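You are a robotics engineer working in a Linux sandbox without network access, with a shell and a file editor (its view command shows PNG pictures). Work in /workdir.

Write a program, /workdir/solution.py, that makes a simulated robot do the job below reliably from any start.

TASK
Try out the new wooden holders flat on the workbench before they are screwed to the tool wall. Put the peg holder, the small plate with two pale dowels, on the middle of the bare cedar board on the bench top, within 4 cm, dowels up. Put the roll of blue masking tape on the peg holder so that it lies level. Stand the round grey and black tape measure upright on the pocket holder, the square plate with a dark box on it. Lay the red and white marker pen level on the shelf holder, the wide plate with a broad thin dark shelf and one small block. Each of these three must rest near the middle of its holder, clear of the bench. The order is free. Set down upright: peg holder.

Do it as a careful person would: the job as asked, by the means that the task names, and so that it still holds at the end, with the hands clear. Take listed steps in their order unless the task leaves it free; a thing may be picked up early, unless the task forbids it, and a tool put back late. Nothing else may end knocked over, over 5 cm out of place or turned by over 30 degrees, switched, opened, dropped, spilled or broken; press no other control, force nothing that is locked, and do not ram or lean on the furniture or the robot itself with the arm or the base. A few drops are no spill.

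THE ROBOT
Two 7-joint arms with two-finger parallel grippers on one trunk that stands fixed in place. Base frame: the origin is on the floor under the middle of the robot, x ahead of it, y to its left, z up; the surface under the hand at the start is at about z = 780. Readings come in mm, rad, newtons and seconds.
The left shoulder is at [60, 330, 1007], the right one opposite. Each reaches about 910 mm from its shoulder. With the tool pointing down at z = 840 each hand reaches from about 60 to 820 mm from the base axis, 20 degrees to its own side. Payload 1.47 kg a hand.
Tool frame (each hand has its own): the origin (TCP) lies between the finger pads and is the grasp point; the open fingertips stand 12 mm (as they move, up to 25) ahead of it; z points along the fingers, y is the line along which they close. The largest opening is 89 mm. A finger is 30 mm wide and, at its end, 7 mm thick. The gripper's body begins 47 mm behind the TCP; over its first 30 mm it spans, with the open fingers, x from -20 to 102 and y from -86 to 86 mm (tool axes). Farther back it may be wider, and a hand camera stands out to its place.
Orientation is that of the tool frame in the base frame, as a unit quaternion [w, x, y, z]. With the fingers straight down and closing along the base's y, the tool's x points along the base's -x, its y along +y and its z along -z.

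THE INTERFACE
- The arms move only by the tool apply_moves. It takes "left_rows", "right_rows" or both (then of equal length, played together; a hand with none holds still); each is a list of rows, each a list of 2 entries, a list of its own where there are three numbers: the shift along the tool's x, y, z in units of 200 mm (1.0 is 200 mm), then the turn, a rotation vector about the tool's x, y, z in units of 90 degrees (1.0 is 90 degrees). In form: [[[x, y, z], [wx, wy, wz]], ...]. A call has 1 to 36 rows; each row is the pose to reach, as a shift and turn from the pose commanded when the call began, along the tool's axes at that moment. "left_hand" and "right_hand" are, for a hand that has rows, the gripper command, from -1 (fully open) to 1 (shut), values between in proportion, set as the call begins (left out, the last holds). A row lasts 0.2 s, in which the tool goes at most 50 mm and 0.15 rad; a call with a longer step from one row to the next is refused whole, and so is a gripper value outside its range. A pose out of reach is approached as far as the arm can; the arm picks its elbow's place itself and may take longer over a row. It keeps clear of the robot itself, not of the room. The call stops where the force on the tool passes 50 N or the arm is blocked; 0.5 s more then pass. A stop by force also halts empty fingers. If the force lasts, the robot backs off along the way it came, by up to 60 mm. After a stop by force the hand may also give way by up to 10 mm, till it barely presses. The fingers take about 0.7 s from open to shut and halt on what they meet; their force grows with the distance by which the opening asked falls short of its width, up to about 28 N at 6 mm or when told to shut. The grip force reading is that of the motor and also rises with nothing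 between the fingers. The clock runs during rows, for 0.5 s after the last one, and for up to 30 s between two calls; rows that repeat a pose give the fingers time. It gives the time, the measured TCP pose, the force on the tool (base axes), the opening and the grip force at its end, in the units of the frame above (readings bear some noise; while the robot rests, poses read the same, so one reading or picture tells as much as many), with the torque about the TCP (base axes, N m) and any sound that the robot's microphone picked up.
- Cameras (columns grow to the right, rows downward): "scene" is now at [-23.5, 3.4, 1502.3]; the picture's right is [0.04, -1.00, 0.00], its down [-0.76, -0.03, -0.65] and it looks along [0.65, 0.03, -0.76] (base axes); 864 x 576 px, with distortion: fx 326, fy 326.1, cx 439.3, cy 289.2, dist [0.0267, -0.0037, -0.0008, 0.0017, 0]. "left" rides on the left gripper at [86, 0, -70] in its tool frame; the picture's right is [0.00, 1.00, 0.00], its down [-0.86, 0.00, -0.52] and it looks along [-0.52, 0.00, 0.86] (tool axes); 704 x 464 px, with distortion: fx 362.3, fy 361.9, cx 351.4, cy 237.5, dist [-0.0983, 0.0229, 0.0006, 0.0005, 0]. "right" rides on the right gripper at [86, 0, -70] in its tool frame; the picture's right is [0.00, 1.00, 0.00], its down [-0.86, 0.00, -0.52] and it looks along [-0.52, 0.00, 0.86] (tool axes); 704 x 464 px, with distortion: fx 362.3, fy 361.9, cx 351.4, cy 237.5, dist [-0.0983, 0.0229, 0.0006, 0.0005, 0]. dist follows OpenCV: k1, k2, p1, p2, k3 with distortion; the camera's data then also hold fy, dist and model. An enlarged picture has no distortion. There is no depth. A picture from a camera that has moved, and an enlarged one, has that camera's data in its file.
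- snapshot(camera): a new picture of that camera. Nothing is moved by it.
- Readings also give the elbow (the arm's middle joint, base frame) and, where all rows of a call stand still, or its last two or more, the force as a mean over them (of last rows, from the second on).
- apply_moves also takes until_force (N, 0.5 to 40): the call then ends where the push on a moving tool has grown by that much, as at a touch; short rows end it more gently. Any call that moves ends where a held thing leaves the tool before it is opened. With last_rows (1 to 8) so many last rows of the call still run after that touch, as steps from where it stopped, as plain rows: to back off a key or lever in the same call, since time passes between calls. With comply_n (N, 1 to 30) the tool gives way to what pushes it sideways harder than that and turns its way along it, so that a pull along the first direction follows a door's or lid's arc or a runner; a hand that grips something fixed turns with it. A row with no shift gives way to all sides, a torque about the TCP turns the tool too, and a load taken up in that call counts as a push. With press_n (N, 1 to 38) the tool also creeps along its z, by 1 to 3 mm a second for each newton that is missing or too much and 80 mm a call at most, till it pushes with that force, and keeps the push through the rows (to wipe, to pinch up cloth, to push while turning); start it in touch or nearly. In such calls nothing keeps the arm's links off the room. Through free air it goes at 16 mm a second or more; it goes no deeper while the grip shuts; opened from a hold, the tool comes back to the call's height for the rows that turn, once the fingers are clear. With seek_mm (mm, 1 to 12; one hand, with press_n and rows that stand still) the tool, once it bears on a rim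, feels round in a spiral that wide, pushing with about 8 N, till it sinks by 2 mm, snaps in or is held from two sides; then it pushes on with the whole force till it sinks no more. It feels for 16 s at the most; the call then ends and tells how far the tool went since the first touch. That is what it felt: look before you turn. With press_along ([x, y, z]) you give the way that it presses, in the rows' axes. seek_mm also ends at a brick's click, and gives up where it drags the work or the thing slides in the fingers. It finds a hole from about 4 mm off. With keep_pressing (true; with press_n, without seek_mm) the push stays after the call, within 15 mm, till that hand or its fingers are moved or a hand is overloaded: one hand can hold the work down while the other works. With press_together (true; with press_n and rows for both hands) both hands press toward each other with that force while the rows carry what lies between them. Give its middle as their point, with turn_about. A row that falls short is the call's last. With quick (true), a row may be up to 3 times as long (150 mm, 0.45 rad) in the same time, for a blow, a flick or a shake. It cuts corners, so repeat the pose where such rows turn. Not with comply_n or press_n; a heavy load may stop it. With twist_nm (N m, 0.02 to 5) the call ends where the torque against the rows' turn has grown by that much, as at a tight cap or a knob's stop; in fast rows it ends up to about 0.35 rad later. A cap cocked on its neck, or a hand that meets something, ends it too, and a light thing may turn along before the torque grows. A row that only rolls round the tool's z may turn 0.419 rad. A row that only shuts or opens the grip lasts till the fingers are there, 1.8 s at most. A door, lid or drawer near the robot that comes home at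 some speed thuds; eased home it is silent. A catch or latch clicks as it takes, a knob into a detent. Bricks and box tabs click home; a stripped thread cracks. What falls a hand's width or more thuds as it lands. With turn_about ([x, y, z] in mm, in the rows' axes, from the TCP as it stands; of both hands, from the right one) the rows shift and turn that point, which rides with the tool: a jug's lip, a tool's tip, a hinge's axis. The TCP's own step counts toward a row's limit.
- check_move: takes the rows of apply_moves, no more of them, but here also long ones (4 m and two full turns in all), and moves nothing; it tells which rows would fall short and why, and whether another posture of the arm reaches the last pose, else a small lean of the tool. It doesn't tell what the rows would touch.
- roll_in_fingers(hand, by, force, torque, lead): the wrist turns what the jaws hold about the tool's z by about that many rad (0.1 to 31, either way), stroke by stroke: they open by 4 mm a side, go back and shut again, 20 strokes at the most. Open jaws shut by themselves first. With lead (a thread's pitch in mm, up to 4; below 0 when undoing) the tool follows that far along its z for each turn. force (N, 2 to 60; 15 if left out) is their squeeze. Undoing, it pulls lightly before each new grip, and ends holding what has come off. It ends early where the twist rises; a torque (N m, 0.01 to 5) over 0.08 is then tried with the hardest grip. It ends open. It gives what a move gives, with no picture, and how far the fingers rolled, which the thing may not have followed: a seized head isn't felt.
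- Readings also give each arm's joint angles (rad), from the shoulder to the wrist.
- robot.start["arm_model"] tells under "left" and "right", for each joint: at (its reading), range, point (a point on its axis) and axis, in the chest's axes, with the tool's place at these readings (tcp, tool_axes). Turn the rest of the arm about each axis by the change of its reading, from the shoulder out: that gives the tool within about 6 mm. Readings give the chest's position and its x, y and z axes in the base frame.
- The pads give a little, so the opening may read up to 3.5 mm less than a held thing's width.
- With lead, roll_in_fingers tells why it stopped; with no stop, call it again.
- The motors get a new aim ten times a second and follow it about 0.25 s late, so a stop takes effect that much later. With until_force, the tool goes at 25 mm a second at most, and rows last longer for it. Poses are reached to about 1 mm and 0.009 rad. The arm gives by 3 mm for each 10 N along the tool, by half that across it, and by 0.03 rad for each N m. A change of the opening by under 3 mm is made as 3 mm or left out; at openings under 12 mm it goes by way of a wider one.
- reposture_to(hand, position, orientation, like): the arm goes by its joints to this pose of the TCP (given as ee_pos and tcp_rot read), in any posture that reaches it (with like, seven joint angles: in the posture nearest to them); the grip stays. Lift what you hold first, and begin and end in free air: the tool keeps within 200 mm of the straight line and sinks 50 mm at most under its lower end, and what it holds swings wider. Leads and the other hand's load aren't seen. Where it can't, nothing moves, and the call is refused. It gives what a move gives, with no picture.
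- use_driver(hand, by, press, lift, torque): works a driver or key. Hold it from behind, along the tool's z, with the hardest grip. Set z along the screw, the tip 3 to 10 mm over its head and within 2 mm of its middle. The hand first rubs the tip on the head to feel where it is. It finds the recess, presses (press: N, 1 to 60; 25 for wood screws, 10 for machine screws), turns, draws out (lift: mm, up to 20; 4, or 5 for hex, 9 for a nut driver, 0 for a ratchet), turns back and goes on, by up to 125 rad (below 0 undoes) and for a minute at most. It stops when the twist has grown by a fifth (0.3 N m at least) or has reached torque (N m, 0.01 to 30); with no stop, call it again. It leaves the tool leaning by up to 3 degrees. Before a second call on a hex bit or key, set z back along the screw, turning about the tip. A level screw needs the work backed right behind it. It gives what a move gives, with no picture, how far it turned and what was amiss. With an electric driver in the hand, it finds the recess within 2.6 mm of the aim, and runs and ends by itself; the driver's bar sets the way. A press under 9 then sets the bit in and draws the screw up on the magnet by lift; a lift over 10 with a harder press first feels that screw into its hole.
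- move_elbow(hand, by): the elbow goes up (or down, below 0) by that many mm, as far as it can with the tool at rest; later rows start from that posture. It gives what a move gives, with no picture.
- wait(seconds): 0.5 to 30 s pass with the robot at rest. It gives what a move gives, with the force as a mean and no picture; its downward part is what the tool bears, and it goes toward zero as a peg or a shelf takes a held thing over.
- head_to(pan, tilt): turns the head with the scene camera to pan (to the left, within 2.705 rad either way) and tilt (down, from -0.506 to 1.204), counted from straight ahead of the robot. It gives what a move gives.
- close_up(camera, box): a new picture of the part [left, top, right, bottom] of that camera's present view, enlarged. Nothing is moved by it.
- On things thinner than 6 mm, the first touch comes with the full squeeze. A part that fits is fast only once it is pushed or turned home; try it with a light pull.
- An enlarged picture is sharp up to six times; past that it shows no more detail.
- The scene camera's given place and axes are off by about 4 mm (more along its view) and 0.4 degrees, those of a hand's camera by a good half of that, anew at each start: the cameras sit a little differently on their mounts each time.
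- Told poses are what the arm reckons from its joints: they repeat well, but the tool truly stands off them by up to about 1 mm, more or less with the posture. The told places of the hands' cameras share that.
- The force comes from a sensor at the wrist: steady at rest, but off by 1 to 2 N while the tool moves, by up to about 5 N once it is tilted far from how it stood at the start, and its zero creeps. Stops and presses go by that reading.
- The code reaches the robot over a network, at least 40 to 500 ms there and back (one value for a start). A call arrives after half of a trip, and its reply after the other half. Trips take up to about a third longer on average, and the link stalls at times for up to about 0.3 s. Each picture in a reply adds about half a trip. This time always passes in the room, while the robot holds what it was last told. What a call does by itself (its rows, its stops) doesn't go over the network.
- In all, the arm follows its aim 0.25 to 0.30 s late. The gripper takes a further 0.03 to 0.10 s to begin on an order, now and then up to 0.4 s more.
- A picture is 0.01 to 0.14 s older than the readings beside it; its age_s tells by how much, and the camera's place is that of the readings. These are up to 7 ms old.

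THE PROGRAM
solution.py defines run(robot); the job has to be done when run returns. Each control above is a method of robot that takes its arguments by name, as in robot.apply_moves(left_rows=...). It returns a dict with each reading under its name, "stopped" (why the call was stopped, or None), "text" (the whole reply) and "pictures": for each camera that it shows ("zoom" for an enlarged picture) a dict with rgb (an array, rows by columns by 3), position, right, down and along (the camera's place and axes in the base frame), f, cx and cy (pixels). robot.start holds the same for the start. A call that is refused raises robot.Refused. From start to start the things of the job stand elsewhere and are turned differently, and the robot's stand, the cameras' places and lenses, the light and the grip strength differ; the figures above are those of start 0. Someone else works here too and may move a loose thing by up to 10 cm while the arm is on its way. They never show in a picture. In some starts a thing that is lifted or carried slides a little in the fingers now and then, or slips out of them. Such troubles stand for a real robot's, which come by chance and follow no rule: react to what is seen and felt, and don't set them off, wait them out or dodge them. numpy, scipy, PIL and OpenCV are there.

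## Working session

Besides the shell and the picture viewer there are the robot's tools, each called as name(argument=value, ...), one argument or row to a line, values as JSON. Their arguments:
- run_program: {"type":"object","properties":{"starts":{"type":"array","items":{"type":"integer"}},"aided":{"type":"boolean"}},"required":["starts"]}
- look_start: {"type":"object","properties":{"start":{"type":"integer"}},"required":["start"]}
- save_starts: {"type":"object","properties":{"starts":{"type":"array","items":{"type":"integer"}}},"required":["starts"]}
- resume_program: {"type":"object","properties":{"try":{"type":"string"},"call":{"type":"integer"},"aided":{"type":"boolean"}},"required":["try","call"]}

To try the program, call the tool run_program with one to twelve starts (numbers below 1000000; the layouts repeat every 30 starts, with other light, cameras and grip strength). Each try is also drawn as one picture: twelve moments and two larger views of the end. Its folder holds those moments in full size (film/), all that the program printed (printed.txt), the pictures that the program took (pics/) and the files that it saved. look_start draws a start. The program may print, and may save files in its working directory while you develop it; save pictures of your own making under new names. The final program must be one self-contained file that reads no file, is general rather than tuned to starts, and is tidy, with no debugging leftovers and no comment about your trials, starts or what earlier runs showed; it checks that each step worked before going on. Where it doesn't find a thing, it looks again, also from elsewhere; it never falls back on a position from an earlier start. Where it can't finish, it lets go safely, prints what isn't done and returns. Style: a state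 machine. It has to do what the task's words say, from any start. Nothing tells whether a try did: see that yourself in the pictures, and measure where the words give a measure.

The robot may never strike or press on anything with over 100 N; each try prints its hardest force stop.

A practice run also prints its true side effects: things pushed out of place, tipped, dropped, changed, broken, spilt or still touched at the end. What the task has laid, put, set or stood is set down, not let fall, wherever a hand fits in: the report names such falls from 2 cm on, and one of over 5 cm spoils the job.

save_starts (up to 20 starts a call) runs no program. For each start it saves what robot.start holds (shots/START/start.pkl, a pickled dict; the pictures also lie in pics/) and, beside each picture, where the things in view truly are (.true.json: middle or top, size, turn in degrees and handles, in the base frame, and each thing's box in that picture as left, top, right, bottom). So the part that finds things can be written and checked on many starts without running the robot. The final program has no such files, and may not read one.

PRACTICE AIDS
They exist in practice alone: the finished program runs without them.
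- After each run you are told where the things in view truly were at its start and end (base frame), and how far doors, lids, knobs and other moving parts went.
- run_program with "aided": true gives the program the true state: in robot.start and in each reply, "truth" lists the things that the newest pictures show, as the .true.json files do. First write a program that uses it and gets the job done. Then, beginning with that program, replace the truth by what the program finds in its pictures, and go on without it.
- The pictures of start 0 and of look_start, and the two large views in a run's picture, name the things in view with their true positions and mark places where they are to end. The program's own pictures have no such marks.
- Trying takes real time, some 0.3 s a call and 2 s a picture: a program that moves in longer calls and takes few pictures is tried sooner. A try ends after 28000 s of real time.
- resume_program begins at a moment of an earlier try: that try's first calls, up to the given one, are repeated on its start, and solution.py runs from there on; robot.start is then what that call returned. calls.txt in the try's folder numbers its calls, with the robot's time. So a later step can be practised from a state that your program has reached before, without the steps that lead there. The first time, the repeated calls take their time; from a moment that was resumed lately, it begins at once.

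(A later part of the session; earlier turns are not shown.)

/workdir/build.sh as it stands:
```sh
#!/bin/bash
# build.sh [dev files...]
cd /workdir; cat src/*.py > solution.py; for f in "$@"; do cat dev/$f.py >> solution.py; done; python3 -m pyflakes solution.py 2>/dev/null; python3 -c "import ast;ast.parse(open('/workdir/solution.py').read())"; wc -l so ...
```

```bash
cd /workdir && cat src/80_job.py; cat dev/trace.py dev/drops.py dev/tumble.py dev/brief.sh; cat /tmp/a.py
```

```text
# ---------------------------------------------------------------------------
# The state machine
# ---------------------------------------------------------------------------

class State(enum.Enum):
    SURVEY = "survey"
    LOOK_AGAIN = "look_again"
    CHOOSE = "choose"
    LOOK_CLOSER = "look_closer"
    APPROACH = "approach"
    AIM = "aim"
    BACK_OFF = "back_off"
    GRIP = "grip"
    CARRY = "carry_over"
    SEEK_HOLDER = "seek_holder"
    LOWER = "lower"
    TOUCH_DOWN = "touch_down"
    LIFT_AGAIN = "lift_again"
    PUT_BACK = "put_back"
    RELEASE = "release"
    LOST = "lost"
    FINISH = "finish"
    DONE = None


class Job:
    """Each state is a method that does one step, checks it, and returns the next state."""
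    MOST_TRIES = 9          # approaches to one thing
    MOST_LOOKS = 9          # while one thing is carried
    AWKWARD = 6.5           # the cost from which a thing is first fetched to a handier place
    TOUCH, BUMP = 3.5, 6.0  # newtons
    VIEWPOINTS = [(hand, shift(x, side * y, z) @ turn(z=180) @ FINGERS_DOWN)
                  for hand, side in zip(HANDS, (1, -1)) for x, z in ((400, 1080), (640, 1020)) for y in (120, 360)]

    def __init__(self, robot):
        self.body, self.bench = Body(robot), Bench()
        self.eyes = Eyes(self.body, self.bench)
        self.tries = dict.fromkeys(HOLDER_OF, 0)
        self.fetched = set()    # things that were last set down in a handier place
        self.dropped = set()    # things that slipped out, and have to be set down again wherever they landed
        self.examined = {}      # poses found by a close look since the hand last went for the thing
        self.bad_picks = []
        self.missing = []
        self.name = self.plan = self.held = None
        self.parking = None     # the goals on bare places, if the thing isn't going to its holder yet
        self.standoffs, self.trail, self.looks = [], [], 0
        self.load_seen = self.holder_sought = False

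    def run(self):
        self.body.call("head_to", pan=0.0, tilt=0.9)
        state = State.SURVEY
        while state is not State.DONE:
            state = getattr(self, state.value)()

    @property
    def hand(self):
        return self.plan.hand

    @property
    def tool(self):
        return self.body.tool(self.hand)

    def planner(self, clutter=True):
        return Planner(self.body.arms, self.bench if clutter else Bench(self.bench.poses), self.name)

    def holds(self):
        return self.body.gap(self.hand) > self.plan.grasp.width - 7

    def done(self, name):
        return self.bench.seated(name) and name not in self.dropped

    def look_at_load(self):
        view = self.eyes.look(self.hand)
        self.held, self.load_seen = self.eyes.load(view, self.hand, self.name, self.plan.grasp.held(), self.held)
        self.looks += 1
        return view

    def survey(self):
        self.body.park(*HANDS)
        self.missing = self.eyes.survey()
        return State.LOOK_AGAIN if self.missing else State.CHOOSE

    def look_again(self):
        """Looks for the missing things with the hands' cameras, from above one part of the bench after another."""
        likely = self.bench.poses.get(self.missing[0], self.trail[-1] if self.trail else shift(500))
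        for hand, pose in sorted(self.VIEWPOINTS, key=lambda each: sideways(each[1] @ shift(-120), likely)):
            view = self.eyes.look_from(hand, self.body.arms[hand].natural(pose[None])[0])
            if view:
                self.missing = [name for name in self.missing
                                if self.eyes.locate(view, name, name in HOLDER_OF) is not Sight.SEEN]
            if not self.missing:
                break
        for name in self.missing:
            self.bench.poses.pop(name, None)
        return State.CHOOSE

    def choose(self):
        """Takes up the first thing that isn't on its holder yet and can be moved."""
        for name, holder in HOLDER_OF.items():
            if self.done(name) or name not in self.bench.poses or holder not in self.bench.poses:
                continue
            roll = self.bench.on_holder("masking tape")
            in_the_way = name == "peg holder" and roll[2, 3] > PLATE + 6 and np.linalg.norm(roll[:3, 3]) < 100
            self.name = "masking tape" if in_the_way else name
            if self.tries[self.name] == self.MOST_TRIES:
                continue
            examined = self.examined.get(self.name)
            pose = self.bench.poses[self.name]
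            looked = examined is not None and distance(examined, pose) < 15 and angle_between(examined, pose) < 20
            untouched = not self.tries[self.name] and slope(pose) < 3
            if (looked or untouched) and any(self.make_plan(self.planner(each), in_the_way) for each in (True, False)):
                self.tries[self.name] += 1
                self.examined.pop(self.name, None)
                return State.APPROACH
            if not looked:
                return State.LOOK_CLOSER
        return State.FINISH

    def look_closer(self):
        """Finds out just how a thing lies that has been handled, or for which there seems to be no way."""
        for hand, posture in itertools.islice(self.planner().viewpoints(self.eyes.scene.eye), 4):
            view = self.eyes.look_from(hand, posture)
            if view:
                self.eyes.examine(view, self.name)
                break
        self.examined[self.name] = self.bench.poses[self.name]
        return State.CHOOSE

    def make_plan(self, planner, aside):
        """Plans the way to the holder, or else to a free spot. Tells whether there is one."""
        self.plan, self.parking = None if aside else planner.transfer(None, self.bad_picks), None
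        awkward = self.name == "marker pen" and self.name not in self.fetched
        if self.plan is None or awkward and self.plan.cost > self.AWKWARD:
            goals = planner.free_goals()
            fetch = planner.transfer(goals, self.bad_picks)
            if fetch:
                self.plan, self.parking = fetch, goals
        return self.plan is not None

    def approach(self):
        if not self.body.bring(self.hand, self.plan.above):
            self.bad_picks.append(self.plan.pick)
            return State.SURVEY
        self.body.set_gap(self.hand, self.plan.grasp.opening)
        self.standoffs = [HOVER, 40, 0]
        return State.AIM

    def aim(self):
        """Comes one stage nearer to the thing, and looks whether it still lies as planned."""
        back = self.standoffs.pop(0)
        stage = self.plan.pick @ shift(z=-back)
        self.body.glide(self.hand, stage, *((25,) if back == HOVER else (5, self.BUMP)))
        if distance(self.tool, stage) > 4:
            self.bad_picks.append(self.plan.pick)
            return State.BACK_OFF
        view = self.eyes.look(self.hand)
        gone = self.eyes.locate(view, self.name) is Sight.GONE
        self.eyes.refresh(view, self.name)
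        thing = self.bench.poses[self.name]
        pick = thing @ self.plan.grasp.tool
        most = 15 if back == HOVER else 8
        if gone or distance(pick, self.plan.pick) > most or angle_between(pick, self.plan.pick) > most:
            return State.BACK_OFF
        if back == HOVER and np.isinf(self.planner(False).pose_cost(self.hand, pick, self.plan.grasp.opening, thing)):
            return State.BACK_OFF
        self.plan.pick = pick
        return State.AIM if self.standoffs else State.GRIP

    def back_off(self):
        """Draws the open hand back the way it came, to plan anew."""
        self.body.glide(self.hand, hover(self.plan.pick), 12)
        return State.SURVEY

    def grip(self):
        """Shuts the fingers and lifts the thing clear."""
        self.fetched.discard(self.name)
        self.body.set_gap(self.hand, 0)
        if abs(self.body.gap(self.hand) - self.plan.grasp.width) > 7:
            self.body.set_gap(self.hand, self.plan.grasp.opening)
            self.bad_picks.append(self.plan.pick)
            return State.BACK_OFF
        self.held, self.looks, self.holder_sought = self.plan.grasp.held(), 0, False
        self.trail = [self.tool, raised(self.tool, self.plan.way[0][2, 3])]
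        lifted = self.body.glide(self.hand, self.trail[-1], 12)
        if not self.holds():
            return State.LOST
        return State.CARRY if lifted else State.PUT_BACK

    def carry_over(self):
        """Looks at load and holder and goes above the place for them as they are now, till nothing has changed."""
        view = self.look_at_load()
        if self.looks == 1 and self.plan.grasp.slide(self.held) > MOST_SLIDE[self.name]:
            return State.PUT_BACK
        arrived = sideways(self.tool, self.plan.place) < 15 and angle_between(self.tool, self.plan.place) < 10
        if arrived and not self.parking:
            if self.eyes.locate(view, HOLDER_OF[self.name]) is Sight.GONE and not self.holder_sought:
                return State.SEEK_HOLDER
        plan = self.plan_onward()
        if plan is None or self.looks > self.MOST_LOOKS:
            return State.PUT_BACK
        settled = arrived and sideways(plan.place, self.tool) < 15 and angle_between(plan.place, self.tool) < 20
        self.plan = plan
        there = self.body.follow(self.hand, plan.way)
        if not self.holds():
            return State.LOST
        self.trail += list(plan.way)
        if not there:
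            return State.LIFT_AGAIN
        return State.LOWER if settled else State.CARRY

    def plan_onward(self):
        """A way on for the load as it hangs; else unswung, as it will settle on touching down; else as it was taken."""
        nominal = self.plan.grasp.held()
        unswung = shift(*(self.held[:3, 3] - nominal[:3, 3])) @ nominal
        for held, clutter in itertools.product((self.held, unswung, nominal), (True, False)):
            plan = self.planner(clutter).onward(
                self.hand, self.tool, self.body.posture(self.hand), self.plan.grasp, held, self.parking)
            if plan:
                return plan
        return None

    def seek_holder(self):
        """The holder isn't where it was: looks from higher up, and with the scene camera."""
        holder, self.holder_sought = HOLDER_OF[self.name], True
        self.trail.append(transit_pose(self.body.arms[self.hand], shift(z=130) @ self.tool))
        self.body.glide(self.hand, self.trail[-1])
        if not self.holds():
            return State.LOST
        seen = (self.eyes.locate(self.look_at_load(), holder) is Sight.SEEN
                or self.eyes.locate(self.eyes.scene_view(self.eyes.overview()), holder) is Sight.SEEN)
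        return State.CARRY if seen else State.PUT_BACK

    def lower(self):
        """Comes down to just above the place, and looks whether load and holder have stayed as they were."""
        self.body.glide(self.hand, shift(z=18) @ self.plan.place, 5, self.BUMP)
        if not self.holds():
            return State.LOST
        view = self.look_at_load()
        if not self.parking and self.eyes.has_moved(view, HOLDER_OF[self.name]):
            return State.LIFT_AGAIN
        miss = self.plan.goal[:3, 3] - (self.plan.place @ self.held)[:3, 3]
        if np.hypot(*miss[:2]) > 10:
            return State.LIFT_AGAIN
        self.plan.place = shift(*miss) @ self.plan.place
        return State.TOUCH_DOWN

    def touch_down(self):
        """Lowers the load till it bears, and checks that it does so at the height of its seat."""
        if self.name == "masking tape" and not self.parking:
            inward = unit((self.bench.poses["peg holder"] - self.plan.goal)[:3, 3] * [1, 1, 0])
            slide, low = shift(*(inward * (RING_ENTRY - RING_REST))), shift(z=5) @ self.plan.place
            if not self.body.glide(self.hand, low, 3, self.BUMP) and self.tool[2, 3] > low[2, 3] + 8:
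                return State.LIFT_AGAIN
            self.body.glide(self.hand, slide @ low, 3, self.BUMP)
            self.plan.place, self.plan.goal = slide @ self.plan.place, slide @ self.plan.goal
        heights = [self.plan.place[2, 3], self.seat_height(self.plan.grasp.held())]
        deepest = raised(self.plan.place, min(heights) - 13)
        bears = self.holds() and not self.body.glide(self.hand, deepest, 1.2, self.TOUCH)
        if not self.holds():
            return State.LOST
        self.look_at_load()
        miss = np.abs(self.tool[2, 3] - [*heights, self.seat_height(self.held)]).min()
        flat_seat = self.parking or self.name in ("tape measure", "peg holder")
        return State.RELEASE if bears and (miss < 10 or flat_seat and not self.load_seen) else State.LIFT_AGAIN

    def seat_height(self, held):
        """The tool's height at which the load, if it is held so, rests at its goal."""
        return self.plan.goal[2, 3] - self.plan.place[2, :3] @ held[:3, 3]

    def lift_again(self):
        self.body.glide(self.hand, raised(self.tool, max(self.tool[2, 3] + 20, self.plan.way[-1][2, 3])), 12)
        return State.CARRY if self.holds() else State.LOST

    def put_back(self):
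        """Carries the load back the way it came and sets it down where it was taken."""
        self.bad_picks.append(self.trail[0])
        self.body.follow(self.hand, self.trail[:0:-1])
        if self.holds():
            self.body.glide(self.hand, shift(z=-8) @ self.trail[0], 2, self.TOUCH)
        if not self.holds():
            return State.LOST
        self.plan.goal = self.trail[0] @ self.plan.grasp.held()
        return State.RELEASE

    def release(self):
        """Opens the fingers, draws back and looks how the thing lies."""
        self.body.set_gap(self.hand, min(self.plan.grasp.width + 9, 89))
        self.bench.poses[self.name] = self.plan.goal
        self.dropped.discard(self.name)
        if self.parking:
            self.fetched.add(self.name)
        away = hover(self.tool)
        self.body.glide(self.hand, self.tool @ shift(z=-40), 10)
        self.body.glide(self.hand, away)
        view = self.eyes.look(self.hand)
        self.eyes.refresh(view, self.name)
        self.eyes.check_seat(view, self.name)
        return State.SURVEY

    def lost(self):
        """The thing has left the fingers: it is looked for anew, in whatever way it may lie."""
        self.trail.append(self.tool)
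        self.dropped.add(self.name)
        del self.bench.poses[self.name]
        return State.SURVEY

    def finish(self):
        self.body.park(*HANDS)
        for name, holder in HOLDER_OF.items():
            if not self.bench.seated(name):
                lacking = [each for each in (name, holder) if each not in self.bench.poses]
                why = f"the {lacking[0]} was not found" if lacking else "no way was found to put it there"
                print(f"Not done: the {name} is not on the {holder}; {why}.")
        return State.DONE


def run(robot):
    Job(robot).run()


# ---- dev only
import time as _time, traceback as _tb, pickle as _pickle
np.set_printoptions(precision=1,suppress=True,linewidth=200)
_logf=open('log.txt','w')
def log(*a): print(*a,file=_logf,flush=True)
_SYM={'cedar board':180,'tape measure':180,'masking tape':1}
def _truth_poses(things):
    P={}
    for t in things:
        n={'cedar offcut':'cedar board'}.get(t['name'],t['name'])
        if n in SHAPES: P[n]=t
    return P
class Spy:
    def __init__(s,robot):
        s._r=robot; s.start=robot.start; s.Refused=robot.Refused; s.n=0; s.truth=_truth_poses(robot.start.get('truth',[])); s.log=[('start','',{},s.strip(robot.start))]; s.hook=None
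    def strip(s,rep):
        d={k:v for k,v in rep.items() if k!='pictures'}
        d['pictures']={c:{k:v for k,v in p.items() if k!='rgb'} for c,p in rep.get('pictures',{}).items()}
        return d
    def __getattr__(s,name):
        def f(**a):
            try: rep=getattr(s._r,name)(**a)
            except s.Refused as e:
                log('   REFUSED',name,e); raise
            s.n+=1; s.log.append((name,'',a,s.strip(rep))); s.truth.update(_truth_poses(rep.get('truth',[])))
            if rep.get('stopped'): log('     [%d] stopped:'%s.n,rep['stopped'][:110])
            for l in rep['text'].split('\n'):
                if not any(l.startswith(k) for k in('clock','left_','right_','chest','head pan','taken','left joints allow','right joints allow')) and 'times; it has' not in l and l!=rep.get('stopped'): log('     [%d] text:'%s.n,l[:160])
            return rep
        return f
_spy=None; _job=None
def _err(n,pose):
    t=_spy.truth.get(n)
    if not t: return ''
    d=carry(pose,SHAPES[n].centre)-t['centre']
    return 'err %s tilt %.0f/%d top %s'%(d.round(0),slope(pose),t['tilt'],t['foot_top_z'])+(' ERRBIG' if np.linalg.norm(d)>9 else '')
_locate=Eyes.locate; _near=find_near; _any=find_anywhere; _inh=find_in_hand; _notes=[]; _depth=[0]
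def find_near(*a,**k):
    g=_near(*a,**k)
    if not _depth[0]: _notes.append('near %.2f v%.2f'%(g.score,g.in_view))
    return g
def find_anywhere(*a):
    _depth[0]+=1; g=_any(*a); _depth[0]-=1
    if not _depth[0]: _notes.append('far %.2f'%g.score)
    return g
_fallen=find_fallen; _asl=find_aslant; _exam=Eyes.examine; _seat=Eyes.check_seat
def find_fallen(*a):
    _depth[0]+=1; g=_fallen(*a); _depth[0]-=1; _notes.append('fallen %.2f'%g.score); return g
def find_aslant(*a):
    g=_asl(*a)
    if _depth[0]==100: _notes.append('%.2f/%.0f'%(g.score,slope(g.pose)))
    return g
def _mk(f,word):
    def g(self,view,name):
        del _notes[:]; _depth[0]=100; was=self.bench.poses[name]; f(self,view,name); _depth[0]=0; now=self.bench.poses[name]
        log('     [%d] %s %s %s moved %.0f'%(_spy.n,name,word,' '.join(_notes),distance(was,now)),now[:3,3].round(),_err(name,now))
    return g
Eyes.examine=_mk(_exam,'EXAMINED'); Eyes.check_seat=_mk(_seat,'SEAT')
def find_in_hand(view,name,tool,taken,held):
    g=_inh(view,name,tool,taken,held); log('     [%d] held %.2f change %s %.0fdeg'%(_spy.n,g.score,(g.pose-tool@held)[:3,3],angle_between(g.pose,tool@held)),_err(name,g.pose)); return g
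def _loc(self,view,name,*a,**k):
    del _notes[:]; was=self.bench.poses.get(name); r=_locate(self,view,name,*a,**k); now=self.bench.poses.get(name)
    mv=distance(was,now) if was is not None else -1
    log('     [%d] %s %s %s moved %.0f'%(_spy.n,name,r.name,' '.join(_notes),mv),now[:3,3].round() if now is not None else '',_err(name,now) if now is not None else ''); return r
Eyes.locate=_loc
def _wrap(state):
    f=getattr(Job,state.value)
    def g(self):
        t=_time.process_time(); r=f(self); p=self.plan
        extra=''
        if state is State.CHOOSE and r is State.APPROACH: extra='%s %s cost %.1f lean %.0f skew %.0f %s'%(self.name,p.hand,p.cost,180-slope(p.pick),p.grasp.skew,'FETCH' if self.parking else '')
        elif p is not None and state not in(State.SURVEY,State.CHOOSE,State.LOOK_CLOSER): extra='tcp %s gap %.1f place %s'%(self.tool[:3,3].round(),self.body.gap(self.hand),p.place[:3,3].round())
        log('[%d] t=%.0f cpu %.1f %s -> %s %s'%(_spy.n,self.body.readings['clock'],_time.process_time()-t,state.name,r.name,extra)); return r
    setattr(Job,state.value,g)
def run(robot):
    global _spy,_job
    for s in State:
        if s.value: _wrap(s)
    _spy=Spy(robot)
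    try:
        _job=Job(_spy); _job.run()
        for n in HOLDER_OF: log('FINAL',n,_job.bench.on_holder(n)[:3,3],_job.bench.seated(n),'tries',_job.tries[n])
    except Exception: log(_tb.format_exc()); raise
    finally: _pickle.dump(_spy.log,open('log.pkl','wb'))


# ---- dev only: lets go in mid-carry, to try the recovery
_follow=Body.follow; _drop={}
def _follow2(self,hand,poses,mm=25.0,force=None):
    import sys as _s
    if not _drop:
        rng=np.random.default_rng(int(abs(_spy.start['pictures']['scene']['position'][0]*1000+_spy.start['pictures']['scene']['f']*100)))
        _drop.update(rng=rng,todo={n:rng.uniform(.15,1) for n in HOLDER_OF if rng.random()<.75})
        log('DROPS',_drop['todo'])
    if _s._getframe(1).f_code.co_name=='carry_over' and _job.name in _drop['todo']:
        steps=evenly([self.tool(hand),*poses],mm,6.0)
        if len(steps)>3:
            k=max(1,min(len(steps)-2,int(_drop['todo'].pop(_job.name)*len(steps))))
            _follow(self,hand,list(steps[:k]),mm)
            if self.gap(hand)>5:
                self.call('apply_moves',**{hand+'_rows':self.rows(hand,steps[k:k+2]),hand+'_hand':1-2*(self.gap(hand)+14)/89})
                self.call('wait',seconds=1.0); self.set_gap(hand,0); log('FORCED DROP',_job.name,self.tool(hand)[:3,3])
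            return False
    return _follow(self,hand,poses,mm,force)
Body.follow=_follow2


# ---- dev only: handles only ONLY, and drops it several times in mid-carry
ONLY=['tape measure']; NDROPS=3
_follow=Body.follow; _drop={}
def _follow2(self,hand,poses,mm=25.0,force=None):
    import sys as _s
    if not _drop:
        rng=np.random.default_rng(int(abs(_spy.start['pictures']['scene']['position'][0]*1000+_spy.start['pictures']['scene']['f']*100))+1)
        _drop.update(rng=rng,n=dict.fromkeys(ONLY,NDROPS))
    if _s._getframe(1).f_code.co_name=='carry_over' and _drop['n'].get(_job.name) and not _job.parking:
        steps=evenly([self.tool(hand),*poses],mm,6.0)
        if len(steps)>3:
            _drop['n'][_job.name]-=1
            k=max(1,min(len(steps)-2,int(_drop['rng'].uniform(.3,.9)*len(steps))))
            _follow(self,hand,list(steps[:k]),mm)
            if self.gap(hand)>5:
                self.call('apply_moves',**{hand+'_rows':self.rows(hand,steps[k:k+2]),hand+'_hand':max(-1,1-2*(self.gap(hand)+14)/89)})
                self.call('wait',seconds=1.0); self.set_gap(hand,0); log('FORCED DROP',_job.name,self.tool(hand)[:3,3])
            return False
    return _follow(self,hand,poses,mm,force)
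Body.follow=_follow2
_done=Job.done
Job.done=lambda s,n: n not in ONLY or _done(s,n)
Job.MOST_TRIES=16
#!/bin/bash
# events of note in runs
for r in "$@"; do echo "== $r"; awk '/FORCED|LOST ->/{w=1} /(BACK_OFF|LIFT_AGAIN|PUT_BACK|SEEK_HOLDER|LOOK_AGAIN) ->|REFUSED|Traceback|Error|FORCED/{print; next} /EXAMINED/{print; next} /moved -1/&&!/^ *\[4\]/{print; next} /ERRBIG|GONE/&&!/^ *\[4\]/{print; next} /-> LOST/{print}' $r/log.txt | sed 's/ cpu [0-9.]*//; s/^ *//; s/ gap.*//' | cut -c1-170; done
exec(open('/workdir/dev/cases.py').read())
n='tape measure'
k=int(sys.argv[1])
cs=[c for c in cases('015*') if c['what']=='examine']
seen=set()
for i,c in enumerate(cs):
    key=(c['run'],tuple(np.round(np.array(c['truth'][n]['centre'])/8)))
    if key in seen: continue
    seen.add(key)
    if len(seen)%2!=k: continue
    st=pickle.load(open(c['run']+'/log.pkl','rb'))[0][3]
    arms={h:Arm(st['arm_model'][h],np.array(st['chest position'])) for h in HANDS}
    e=eyes_of(c); e.scene=scene_of(c); t=time.time(); e.examine(view_of(c),n); p=e.bench.poses[n]; t1=time.time()
    P=Planner(arms,e.bench,n); pl=P.transfer(); how='direct'
    if pl is None: pl=P.transfer(P.free_goals()); how='park'
    print(tag(c),'tilt %.0f/%d err %.0f'%(slope(p),c['truth'][n]['tilt'],err(c,n,p)),how,pl and '%s cost %.1f lean %.0f->%.0f goal tilt %.0f'%(pl.hand,pl.cost,180-slope(pl.pick),180-slope(pl.place),slope(pl.goal)),'%.0fs %.0fs'%(t1-t,time.time()-t1),flush=True)
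```

```bash
cd /workdir && ./build.sh trace
```

```text
1924 solution.py
```

run_program(
  starts=[30,31,32,33,34,35,36,37,38,39,40,41],
  aided=true,
)

```text
start 30: the program ran to its end; ended at 217 s after 117 calls; force stops 0; side effects: none; picture: runs/016_start30/film.png
truly, at the start (base frame, mm): peg holder middle [405.0, 325.0, 826.0], turned -44.0 degrees; cedar offcut middle [590.0, 76.0, 788.0], turned -90.0 degrees; masking tape middle [368.0, 114.0, 792.0], turned -21.0 degrees; tape measure middle [375.0, -55.0, 813.0], turned -126.0 degrees; pocket holder middle [372.0, -225.0, 818.0], turned -96.0 degrees; marker pen middle [757.0, -29.0, 789.0], turned -24.0 degrees; shelf holder middle [698.0, 368.0, 823.0], turned 83.0 degrees; wood screw middle [454.0, 278.0, 809.0], turned -7.0 degrees; wood screw middle [356.0, 372.0, 809.0], turned -44.0 degrees; wood screw middle [632.0, 376.0, 809.0], turned 83.0 degrees; wood screw middle [716.0, 366.0, 809.0], turned 120.0 degrees; clamp screw middle [653.0, -201.0, 793.0], turned to -0.0 degrees (shut 0.0, open 360.0)
truly, at the end (base frame, mm): peg holder middle [589.0, 75.0, 842.0], turned -90.0 degrees; cedar offcut middle [590.0, 76.0, 788.0], turned -90.0 degrees; masking tape middle [590.0, 108.0, 824.0], turned -44.0 degrees; tape measure middle [359.0, -223.0, 889.0], turned -97.0 degrees; pocket holder middle [372.0, -225.0, 818.0], turned -96.0 degrees; marker pen middle [694.0, 346.0, 806.0], turned 83.0 degrees; shelf holder middle [698.0, 368.0, 823.0], turned 83.0 degrees; pencil middle [451.0, -530.0, 784.0], turned -90.0 degrees
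truly, parts that move: clamp screw turns from 0 (shut) to 360 (open) degrees: -0 at the start, -0 to -0 on the way, -0 at the end; clamp pad slides from -18 (shut) to 120 (open) mm: -0 at the start, -0 to -0 on the way, -0 at the end; left bench drawer slides from 0 (shut) to 360 (open) mm: 0 at the start, 0 to 0 on the way, 0 at the end; right bench drawer slides from 0 (shut) to 360 (open) mm: 0 at the start, 0 to 0 on the way, 0 at the end

start 31: the program ran to its end; ended at 226 s after 104 calls; force stops 0; side effects: none; picture: runs/016_start31/film.png
truly, at the start (base frame, mm): peg holder middle [372.0, 210.0, 826.0], turned 89.0 degrees; cedar offcut middle [564.0, -2.0, 788.0], turned -87.0 degrees; masking tape middle [389.0, 19.0, 792.0], turned -172.0 degrees; tape measure middle [416.0, -146.0, 813.0], turned -156.0 degrees; pocket holder middle [419.0, -319.0, 818.0], turned -32.0 degrees; marker pen middle [724.0, -12.0, 789.0], turned -81.0 degrees; shelf holder middle [496.0, 356.0, 823.0], turned -9.0 degrees; clamp screw middle [610.0, -247.0, 793.0], turned to -0.0 degrees (shut 0.0, open 360.0); wood screw middle [370.0, 142.0, 809.0], turned 89.0 degrees; wood screw middle [374.0, 278.0, 809.0], turned 126.0 degrees; wood screw middle [493.0, 338.0, 809.0], turned 28.0 degrees; clamp pad middle [719.0, -270.0, 793.0], slid to -0.0 (shut -18.0, open 120.0); right bench drawer middle [525.0, -253.0, 645.0], slid to 0.0 (shut 0.0, open 360.0); pencil middle [450.0, -530.0, 784.0], turned -90.0 degrees; large c-clamp middle [772.0, -240.0, 793.0], turned -102.0 degrees
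truly, at the end (base frame, mm): peg holder middle [565.0, -2.0, 842.0], turned 93.0 degrees; cedar offcut middle [564.0, -2.0, 788.0], turned -87.0 degrees; masking tape middle [563.0, 30.0, 824.0], turned -176.0 degrees; tape measure middle [412.0, -332.0, 889.0], turned 148.0 degrees; pocket holder middle [419.0, -319.0, 818.0], turned -32.0 degrees; marker pen middle [472.0, 360.0, 805.0], turned -9.0 degrees; shelf holder middle [496.0, 356.0, 823.0], turned -9.0 degrees; pencil middle [450.0, -530.0, 784.0], turned -90.0 degrees; wood screw middle [493.0, 338.0, 809.0], turned 28.0 degrees
truly, parts that move: clamp screw turns from 0 (shut) to 360 (open) degrees: -0 at the start, -0 to -0 on the way, -0 at the end; clamp pad slides from -18 (shut) to 120 (open) mm: -0 at the start, -0 to -0 on the way, -0 at the end; right bench drawer slides from 0 (shut) to 360 (open) mm: 0 at the start, 0 to 0 on the way, 0 at the end; left bench drawer slides from 0 (shut) to 360 (open) mm: 0 at the start, 0 to 0 on the way, 0 at the end; driver bit turns from 0 (shut) to 360 (open) degrees: 0 at the start, 0 to 0 on the way, 0 at the end

start 32: the program ran to its end; ended at 185 s after 104 calls; force stops 0; side effects: none; picture: runs/016_start32/film.png
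truly, at the start (base frame, mm): peg holder middle [353.0, 206.0, 826.0], turned -86.0 degrees; cedar offcut middle [570.0, 46.0, 788.0], turned -91.0 degrees; masking tape middle [355.0, 50.0, 792.0], turned -90.0 degrees; tape measure middle [383.0, -130.0, 813.0], turned -58.0 degrees; pocket holder middle [490.0, -348.0, 818.0], turned 73.0 degrees; marker pen middle [699.0, 242.0, 789.0], turned 160.0 degrees; shelf holder middle [464.0, 440.0, 823.0], turned -64.0 degrees; wood screw middle [358.0, 138.0, 809.0], turned -49.0 degrees; wood screw middle [348.0, 274.0, 809.0], turned -86.0 degrees; wood screw middle [448.0, 432.0, 809.0], turned -27.0 degrees; clamp screw middle [608.0, -247.0, 793.0], turned to -0.0 degrees (shut 0.0, open 360.0)
truly, at the end (base frame, mm): peg holder middle [568.0, 44.0, 842.0], turned -91.0 degrees; cedar offcut middle [570.0, 46.0, 788.0], turned -91.0 degrees; masking tape middle [569.0, 12.0, 824.0], turned -88.0 degrees; tape measure middle [503.0, -353.0, 889.0], turned -107.0 degrees; pocket holder middle [490.0, -348.0, 818.0], turned 73.0 degrees; marker pen middle [459.0, 461.0, 805.0], turned 116.0 degrees; shelf holder middle [464.0, 440.0, 823.0], turned -64.0 degrees; wood screw middle [448.0, 432.0, 809.0], turned -27.0 degrees; pencil middle [450.0, -530.0, 784.0], turned -90.0 degrees
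truly, parts that move: clamp screw turns from 0 (shut) to 360 (open) degrees: -0 at the start, -0 to -0 on the way, -0 at the end; left bench drawer slides from 0 (shut) to 360 (open) mm: 0 at the start, 0 to 0 on the way, 0 at the end; right bench drawer slides from 0 (shut) to 360 (open) mm: 0 at the start, 0 to 0 on the way, 0 at the end; clamp pad slides from -18 (shut) to 120 (open) mm: -0 at the start, -0 to -0 on the way, -0 at the end; direction switch slides from 5 (shut) to -5 (open) mm: 5 at the start, 5 to 5 on the way, 5 at the end; driver bit turns from 0 (shut) to 360 (open) degrees: 0 at the start, 0 to 0 on the way, 0 at the end

start 33: the program ran to its end; ended at 215 s after 104 calls; force stops 0; side effects: none; picture: runs/016_start33/film.png
truly, at the start (base frame, mm): peg holder middle [453.0, 248.0, 826.0], turned -10.0 degrees; cedar offcut middle [559.0, 20.0, 788.0], turned -77.0 degrees; masking tape middle [373.0, 100.0, 792.0], turned -90.0 degrees; tape measure middle [339.0, -42.0, 813.0], turned -96.0 degrees; pocket holder middle [488.0, -275.0, 818.0], turned 156.0 degrees; marker pen middle [742.0, 71.0, 789.0], turned 12.0 degrees; shelf holder middle [668.0, 323.0, 823.0], turned 41.0 degrees; wood screw middle [386.0, 259.0, 809.0], turned -10.0 degrees; wood screw middle [520.0, 236.0, 809.0], turned 27.0 degrees; clamp screw middle [626.0, -197.0, 793.0], turned to -0.0 degrees (shut 0.0, open 360.0)
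truly, at the end (base frame, mm): peg holder middle [558.0, 19.0, 842.0], turned -77.0 degrees; cedar offcut middle [559.0, 20.0, 788.0], turned -77.0 degrees; masking tape middle [552.0, 50.0, 824.0], turned -107.0 degrees; tape measure middle [493.0, -262.0, 889.0], turned -24.0 degrees; pocket holder middle [488.0, -275.0, 818.0], turned 156.0 degrees; marker pen middle [653.0, 310.0, 805.0], turned 41.0 degrees; shelf holder middle [668.0, 323.0, 823.0], turned 41.0 degrees; pencil middle [450.0, -480.0, 784.0], turned -90.0 degrees
truly, parts that move: clamp screw turns from 0 (shut) to 360 (open) degrees: -0 at the start, -0 to -0 on the way, -0 at the end; left bench drawer slides from 0 (shut) to 360 (open) mm: 0 at the start, 0 to 0 on the way, 0 at the end; right bench drawer slides from 0 (shut) to 360 (open) mm: 0 at the start, 0 to 0 on the way, 0 at the end; clamp pad slides from -18 (shut) to 120 (open) mm: -0 at the start, -0 to -0 on the way, -0 at the end; direction switch slides from 5 (shut) to -5 (open) mm: 5 at the start, 5 to 5 on the way, 5 at the end; driver bit turns from 0 (shut) to 360 (open) degrees: 0 at the start, 0 to 0 on the way, 0 at the end; driver trigger slides from 0 (shut) to 8 (open) mm: -0 at the start, -0 to -0 on the way, -0 at the end

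start 34: the program ran to its end; ended at 292 s after 143 calls; force stops 0; side effects: none; picture: runs/016_start34/film.png
truly, at the start (base frame, mm): peg holder middle [339.0, 251.0, 826.0], turned 84.0 degrees; cedar offcut middle [650.0, 286.0, 788.0], turned 175.0 degrees; masking tape middle [418.0, 66.0, 792.0], turned -1.0 degrees; tape measure middle [436.0, -84.0, 813.0], turned -26.0 degrees; pocket holder middle [377.0, -217.0, 818.0], turned -100.0 degrees; marker pen middle [863.0, -30.0, 789.0], turned -89.0 degrees; shelf holder middle [497.0, 497.0, 823.0], turned 40.0 degrees; wood screw middle [346.0, 319.0, 809.0], turned 121.0 degrees; wood screw middle [332.0, 183.0, 809.0], turned 84.0 degrees; clamp screw middle [653.0, -217.0, 793.0], turned to -0.0 degrees (shut 0.0, open 360.0); wood screw middle [509.0, 483.0, 809.0], turned 77.0 degrees; wood screw middle [454.0, 547.0, 809.0], turned 40.0 degrees; clamp pad middle [762.0, -240.0, 793.0], slid to -0.0 (shut -18.0, open 120.0); right bench drawer middle [525.0, -253.0, 645.0], slid to 0.0 (shut 0.0, open 360.0); left bench drawer middle [525.0, 272.0, 645.0], slid to 0.0 (shut 0.0, open 360.0); large c-clamp middle [815.0, -210.0, 793.0], turned -102.0 degrees
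truly, at the end (base frame, mm): peg holder middle [650.0, 286.0, 842.0], turned -5.0 degrees; cedar offcut middle [650.0, 286.0, 788.0], turned 175.0 degrees; masking tape middle [616.0, 288.0, 824.0], turned -5.0 degrees; tape measure middle [363.0, -216.0, 889.0], turned -100.0 degrees; pocket holder middle [377.0, -217.0, 818.0], turned -100.0 degrees; marker pen middle [511.0, 512.0, 805.0], turned -139.0 degrees; shelf holder middle [497.0, 497.0, 823.0], turned 40.0 degrees; wood screw middle [454.0, 547.0, 809.0], turned 40.0 degrees; pencil middle [450.0, -530.0, 784.0], turned -90.0 degrees; wood screw middle [509.0, 483.0, 809.0], turned 77.0 degrees
truly, parts that move: clamp screw turns from 0 (shut) to 360 (open) degrees: -0 at the start, -0 to -0 on the way, -0 at the end; clamp pad slides from -18 (shut) to 120 (open) mm: -0 at the start, -0 to -0 on the way, -0 at the end; right bench drawer slides from 0 (shut) to 360 (open) mm: 0 at the start, 0 to 0 on the way, 0 at the end; left bench drawer slides from 0 (shut) to 360 (open) mm: 0 at the start, 0 to 0 on the way, 0 at the end

start 35: the program ran to its end; ended at 290 s after 132 calls; force stops 0; side effects: none; picture: runs/016_start35/film.png
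truly, at the start (base frame, mm): peg holder middle [420.0, 325.0, 826.0], turned 165.0 degrees; cedar offcut middle [625.0, 99.0, 788.0], turned -80.0 degrees; masking tape middle [439.0, 164.0, 792.0], turned -145.0 degrees; tape measure middle [413.0, 16.0, 813.0], turned -175.0 degrees; pocket holder middle [486.0, -274.0, 818.0], turned 42.0 degrees; marker pen middle [815.0, 340.0, 789.0], turned 106.0 degrees; shelf holder middle [690.0, 425.0, 823.0], turned -180.0 degrees; wood screw middle [354.0, 342.0, 809.0], turned -158.0 degrees; wood screw middle [486.0, 308.0, 809.0], turned 165.0 degrees; clamp screw middle [703.0, -159.0, 793.0], turned to -0.0 degrees (shut 0.0, open 360.0)
truly, at the end (base frame, mm): peg holder middle [627.0, 98.0, 842.0], turned 100.0 degrees; cedar offcut middle [625.0, 99.0, 788.0], turned -80.0 degrees; masking tape middle [620.0, 130.0, 824.0], turned -155.0 degrees; tape measure middle [496.0, -283.0, 889.0], turned -139.0 degrees; pocket holder middle [486.0, -274.0, 818.0], turned 42.0 degrees; marker pen middle [671.0, 424.0, 805.0], turned 180.0 degrees; shelf holder middle [690.0, 425.0, 823.0], turned -180.0 degrees; pencil middle [500.0, -480.0, 784.0], turned -90.0 degrees
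truly, parts that move: clamp screw turns from 0 (shut) to 360 (open) degrees: -0 at the start, -0 to -0 on the way, -0 at the end; left bench drawer slides from 0 (shut) to 360 (open) mm: 0 at the start, 0 to 0 on the way, 0 at the end; right bench drawer slides from 0 (shut) to 360 (open) mm: 0 at the start, 0 to 0 on the way, 0 at the end; clamp pad slides from -18 (shut) to 120 (open) mm: -0 at the start, -0 to -0 on the way, -0 at the end; driver bit turns from 0 (shut) to 360 (open) degrees: 0 at the start, 0 to 0 on the way, 0 at the end; direction switch slides from 5 (shut) to -5 (open) mm: 5 at the start, 5 to 5 on the way, 5 at the end

start 36: the program ran to its end; ended at 211 s after 104 calls; force stops 0; side effects: none; picture: runs/016_start36/film.png
truly, at the start (base frame, mm): peg holder middle [397.0, 137.0, 826.0], turned -102.0 degrees; cedar offcut middle [651.0, 34.0, 788.0], turned -175.0 degrees; masking tape middle [404.0, -75.0, 792.0], turned -6.0 degrees; tape measure middle [469.0, -195.0, 813.0], turned 50.0 degrees; pocket holder middle [561.0, -458.0, 818.0], turned 80.0 degrees; marker pen middle [719.0, 198.0, 789.0], turned -92.0 degrees; shelf holder middle [565.0, 245.0, 823.0], turned 178.0 degrees; wood screw middle [411.0, 203.0, 809.0], turned -102.0 degrees; wood screw middle [383.0, 70.0, 809.0], turned -65.0 degrees; wood screw middle [562.0, 179.0, 809.0], turned 178.0 degrees; wood screw middle [566.0, 263.0, 809.0], turned -145.0 degrees; clamp screw middle [653.0, -321.0, 793.0], turned to -0.0 degrees (shut 0.0, open 360.0); left bench drawer middle [525.0, 222.0, 645.0], slid to 0.0 (shut 0.0, open 360.0); right bench drawer middle [525.0, -303.0, 645.0], slid to 0.0 (shut 0.0, open 360.0)
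truly, at the end (base frame, mm): peg holder middle [652.0, 33.0, 842.0], turned -175.0 degrees; cedar offcut middle [651.0, 34.0, 788.0], turned -175.0 degrees; masking tape middle [621.0, 30.0, 824.0], turned -39.0 degrees; tape measure middle [576.0, -459.0, 889.0], turned 81.0 degrees; pocket holder middle [561.0, -458.0, 818.0], turned 80.0 degrees; marker pen middle [585.0, 244.0, 805.0], turned 177.0 degrees; shelf holder middle [565.0, 245.0, 823.0], turned 178.0 degrees; pencil middle [450.0, -580.0, 784.0], turned -90.0 degrees
truly, parts that move: clamp screw turns from 0 (shut) to 360 (open) degrees: -0 at the start, -0 to -0 on the way, -0 at the end; left bench drawer slides from 0 (shut) to 360 (open) mm: 0 at the start, 0 to 0 on the way, 0 at the end; right bench drawer slides from 0 (shut) to 360 (open) mm: 0 at the start, 0 to 0 on the way, 0 at the end; clamp pad slides from -18 (shut) to 120 (open) mm: -0 at the start, -0 to -0 on the way, -0 at the end; driver bit turns from 0 (shut) to 360 (open) degrees: 0 at the start, 0 to 0 on the way, 0 at the end; direction switch slides from 5 (shut) to -5 (open) mm: 5 at the start, 5 to 5 on the way, 5 at the end; driver trigger slides from 0 (shut) to 8 (open) mm: -0 at the start, -0 to -0 on the way, -0 at the end

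start 37: the program ran to its end; ended at 264 s after 132 calls; force stops 0; side effects: none; picture: runs/016_start37/film.png
truly, at the start (base frame, mm): peg holder middle [424.0, 204.0, 826.0], turned -97.0 degrees; cedar offcut middle [645.0, -15.0, 788.0], turned -95.0 degrees; masking tape middle [468.0, 2.0, 792.0], turned -99.0 degrees; tape measure middle [404.0, -123.0, 813.0], turned 4.0 degrees; pocket holder middle [512.0, -346.0, 818.0], turned -102.0 degrees; marker pen middle [828.0, -27.0, 789.0], turned -96.0 degrees; shelf holder middle [549.0, 442.0, 823.0], turned 100.0 degrees; wood screw middle [416.0, 136.0, 809.0], turned -60.0 degrees; wood screw middle [433.0, 271.0, 809.0], turned -97.0 degrees; wood screw middle [484.0, 431.0, 809.0], turned 100.0 degrees
truly, at the end (base frame, mm): peg holder middle [644.0, -16.0, 842.0], turned -95.0 degrees; cedar offcut middle [645.0, -15.0, 788.0], turned -95.0 degrees; masking tape middle [643.0, -49.0, 824.0], turned -93.0 degrees; tape measure middle [499.0, -342.0, 889.0], turned 78.0 degrees; pocket holder middle [512.0, -346.0, 818.0], turned -102.0 degrees; marker pen middle [550.0, 420.0, 805.0], turned -80.0 degrees; shelf holder middle [549.0, 442.0, 823.0], turned 100.0 degrees; wood screw middle [484.0, 431.0, 809.0], turned 100.0 degrees; pencil middle [500.0, -530.0, 784.0], turned -90.0 degrees
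truly, parts that move: clamp screw turns from 0 (shut) to 360 (open) degrees: -0 at the start, -0 to -0 on the way, -0 at the end; clamp pad slides from -18 (shut) to 120 (open) mm: -0 at the start, -0 to -0 on the way, -0 at the end; left bench drawer slides from 0 (shut) to 360 (open) mm: 0 at the start, 0 to 0 on the way, 0 at the end; right bench drawer slides from 0 (shut) to 360 (open) mm: 0 at the start, 0 to 0 on the way, 0 at the end; driver bit turns from 0 (shut) to 360 (open) degrees: 0 at the start, 0 to 0 on the way, 0 at the end; direction switch slides from 5 (shut) to -5 (open) mm: 5 at the start, 5 to 5 on the way, 5 at the end

start 38: the program ran to its end; ended at 196 s after 104 calls; force stops 0; side effects: none; picture: runs/016_start38/film.png
truly, at the start (base frame, mm): peg holder middle [370.0, 102.0, 826.0], turned 176.0 degrees; cedar offcut middle [607.0, -101.0, 788.0], turned -87.0 degrees; masking tape middle [365.0, -29.0, 792.0], turned -17.0 degrees; tape measure middle [400.0, -156.0, 813.0], turned 148.0 degrees; pocket holder middle [381.0, -352.0, 818.0], turned 32.0 degrees; marker pen middle [689.0, 101.0, 789.0], turned 165.0 degrees; shelf holder middle [490.0, 312.0, 823.0], turned -51.0 degrees; wood screw middle [438.0, 97.0, 809.0], turned 176.0 degrees; wood screw middle [476.0, 301.0, 809.0], turned -14.0 degrees; wood screw middle [302.0, 107.0, 809.0], turned -147.0 degrees; clamp screw middle [653.0, -338.0, 793.0], turned to -0.0 degrees (shut 0.0, open 360.0); left bench drawer middle [525.0, 222.0, 645.0], slid to 0.0 (shut 0.0, open 360.0); right bench drawer middle [525.0, -303.0, 645.0], slid to 0.0 (shut 0.0, open 360.0); wood screw middle [679.0, 444.0, 809.0], turned -47.0 degrees
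truly, at the end (base frame, mm): peg holder middle [609.0, -101.0, 842.0], turned 93.0 degrees; cedar offcut middle [607.0, -101.0, 788.0], turned -87.0 degrees; masking tape middle [609.0, -133.0, 824.0], turned -27.0 degrees; tape measure middle [389.0, -364.0, 889.0], turned -147.0 degrees; pocket holder middle [381.0, -352.0, 818.0], turned 32.0 degrees; marker pen middle [480.0, 331.0, 805.0], turned 129.0 degrees; shelf holder middle [490.0, 312.0, 823.0], turned -51.0 degrees; pencil middle [450.0, -580.0, 784.0], turned -90.0 degrees; wood screw middle [476.0, 301.0, 809.0], turned -14.0 degrees; wood screw middle [541.0, 354.0, 809.0], turned -51.0 degrees
truly, parts that move: clamp screw turns from 0 (shut) to 360 (open) degrees: -0 at the start, -0 to -0 on the way, -0 at the end; left bench drawer slides from 0 (shut) to 360 (open) mm: 0 at the start, 0 to 0 on the way, 0 at the end; right bench drawer slides from 0 (shut) to 360 (open) mm: 0 at the start, 0 to 0 on the way, 0 at the end; clamp pad slides from -18 (shut) to 120 (open) mm: -0 at the start, -0 to -0 on the way, -0 at the end

start 39: the program ran to its end; ended at 194 s after 104 calls; force stops 0; side effects: none; picture: runs/016_start39/film.png
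truly, at the start (base frame, mm): peg holder middle [425.0, 235.0, 826.0], turned -70.0 degrees; cedar offcut middle [597.0, -33.0, 788.0], turned 102.0 degrees; masking tape middle [409.0, 50.0, 792.0], turned -90.0 degrees; tape measure middle [438.0, -119.0, 813.0], turned -1.0 degrees; pocket holder middle [478.0, -290.0, 818.0], turned -5.0 degrees; marker pen middle [800.0, 244.0, 789.0], turned -78.0 degrees; shelf holder middle [625.0, 304.0, 823.0], turned 113.0 degrees; wood screw middle [448.0, 171.0, 809.0], turned -33.0 degrees; wood screw middle [402.0, 299.0, 809.0], turned -70.0 degrees; wood screw middle [564.0, 278.0, 809.0], turned 113.0 degrees; clamp screw middle [662.0, -247.0, 793.0], turned to -0.0 degrees (shut 0.0, open 360.0); left bench drawer middle [575.0, 272.0, 645.0], slid to 0.0 (shut 0.0, open 360.0)
truly, at the end (base frame, mm): peg holder middle [599.0, -33.0, 842.0], turned -79.0 degrees; cedar offcut middle [597.0, -33.0, 788.0], turned 102.0 degrees; masking tape middle [594.0, -2.0, 824.0], turned -74.0 degrees; tape measure middle [478.0, -305.0, 889.0], turned -5.0 degrees; pocket holder middle [478.0, -290.0, 818.0], turned -5.0 degrees; marker pen middle [614.0, 324.0, 805.0], turned -67.0 degrees; shelf holder middle [625.0, 304.0, 823.0], turned 113.0 degrees; pencil middle [500.0, -530.0, 784.0], turned -90.0 degrees
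truly, parts that move: clamp screw turns from 0 (shut) to 360 (open) degrees: -0 at the start, -0 to -0 on the way, -0 at the end; left bench drawer slides from 0 (shut) to 360 (open) mm: 0 at the start, 0 to 0 on the way, 0 at the end; right bench drawer slides from 0 (shut) to 360 (open) mm: 0 at the start, 0 to 0 on the way, 0 at the end; clamp pad slides from -18 (shut) to 120 (open) mm: -0 at the start, -0 to -0 on the way, -0 at the end; direction switch slides from 5 (shut) to -5 (open) mm: 5 at the start, 5 to 5 on the way, 5 at the end; driver bit turns from 0 (shut) to 360 (open) degrees: 0 at the start, 0 to 0 on the way, 0 at the end

start 40: the program ran to its end; ended at 194 s after 104 calls; force stops 0; side effects: none; picture: runs/016_start40/film.png
truly, at the start (base frame, mm): peg holder middle [325.0, 204.0, 826.0], turned 116.0 degrees; cedar offcut middle [565.0, -50.0, 788.0], turned -84.0 degrees; masking tape middle [385.0, 35.0, 792.0], turned -174.0 degrees; tape measure middle [338.0, -112.0, 813.0], turned 11.0 degrees; pocket holder middle [376.0, -324.0, 818.0], turned -28.0 degrees; marker pen middle [766.0, -41.0, 789.0], turned -16.0 degrees; shelf holder middle [587.0, 304.0, 823.0], turned 126.0 degrees; wood screw middle [354.0, 143.0, 809.0], turned 116.0 degrees; wood screw middle [296.0, 265.0, 809.0], turned 153.0 degrees; wood screw middle [534.0, 265.0, 809.0], turned 126.0 degrees
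truly, at the end (base frame, mm): peg holder middle [567.0, -52.0, 842.0], turned 96.0 degrees; cedar offcut middle [565.0, -50.0, 788.0], turned -84.0 degrees; masking tape middle [569.0, -84.0, 824.0], turned -175.0 degrees; tape measure middle [371.0, -336.0, 889.0], turned -28.0 degrees; pocket holder middle [376.0, -324.0, 818.0], turned -28.0 degrees; marker pen middle [571.0, 320.0, 805.0], turned -54.0 degrees; shelf holder middle [587.0, 304.0, 823.0], turned 126.0 degrees; pencil middle [401.0, -580.0, 784.0], turned -90.0 degrees
truly, parts that move: left bench drawer slides from 0 (shut) to 360 (open) mm: 0 at the start, 0 to 0 on the way, 0 at the end; clamp screw turns from 0 (shut) to 360 (open) degrees: -0 at the start, -0 to -0 on the way, -0 at the end; right bench drawer slides from 0 (shut) to 360 (open) mm: 0 at the start, 0 to 0 on the way, 0 at the end; clamp pad slides from -18 (shut) to 120 (open) mm: -0 at the start, -0 to -0 on the way, -0 at the end

start 41: the program ran to its end; ended at 264 s after 112 calls; force stops 0; side effects: none; picture: runs/016_start41/film.png
truly, at the start (base frame, mm): peg holder middle [329.0, 183.0, 826.0], turned -96.0 degrees; cedar offcut middle [534.0, -82.0, 788.0], turned 93.0 degrees; masking tape middle [332.0, -29.0, 792.0], turned -63.0 degrees; tape measure middle [373.0, -198.0, 813.0], turned -144.0 degrees; pocket holder middle [450.0, -376.0, 818.0], turned -114.0 degrees; marker pen middle [653.0, 156.0, 789.0], turned -64.0 degrees; shelf holder middle [484.0, 313.0, 823.0], turned -81.0 degrees; wood screw middle [322.0, 115.0, 809.0], turned -59.0 degrees; wood screw middle [336.0, 251.0, 809.0], turned -96.0 degrees; wood screw middle [466.0, 310.0, 809.0], turned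 -44.0 degrees; clamp screw middle [575.0, -296.0, 793.0], turned to 0.0 degrees (shut 0.0, open 360.0)
truly, at the end (base frame, mm): peg holder middle [534.0, -82.0, 842.0], turned -87.0 degrees; cedar offcut middle [534.0, -82.0, 788.0], turned 93.0 degrees; masking tape middle [537.0, -114.0, 824.0], turned -96.0 degrees; tape measure middle [438.0, -369.0, 889.0], turned -114.0 degrees; pocket holder middle [450.0, -376.0, 818.0], turned -114.0 degrees; marker pen middle [482.0, 336.0, 805.0], turned -81.0 degrees; shelf holder middle [484.0, 313.0, 823.0], turned -81.0 degrees; pencil middle [400.0, -580.0, 784.0], turned -90.0 degrees; wood screw middle [466.0, 310.0, 809.0], turned -44.0 degrees; wood screw middle [601.0, 485.0, 809.0], turned -47.0 degrees
truly, parts that move: clamp screw turns from 0 (shut) to 360 (open) degrees: 0 at the start, 0 to 0 on the way, 0 at the end; left bench drawer slides from 0 (shut) to 360 (open) mm: 0 at the start, 0 to 0 on the way, 0 at the end; right bench drawer slides from 0 (shut) to 360 (open) mm: 0 at the start, 0 to 0 on the way, 0 at the end; clamp pad slides from -18 (shut) to 120 (open) mm: 0 at the start, 0 to 0 on the way, 0 at the end; direction switch slides from 5 (shut) to -5 (open) mm: 5 at the start, 5 to 5 on the way, 5 at the end; driver bit turns from 0 (shut) to 360 (open) degrees: 0 at the start, 0 to 0 on the way, 0 at the end
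```

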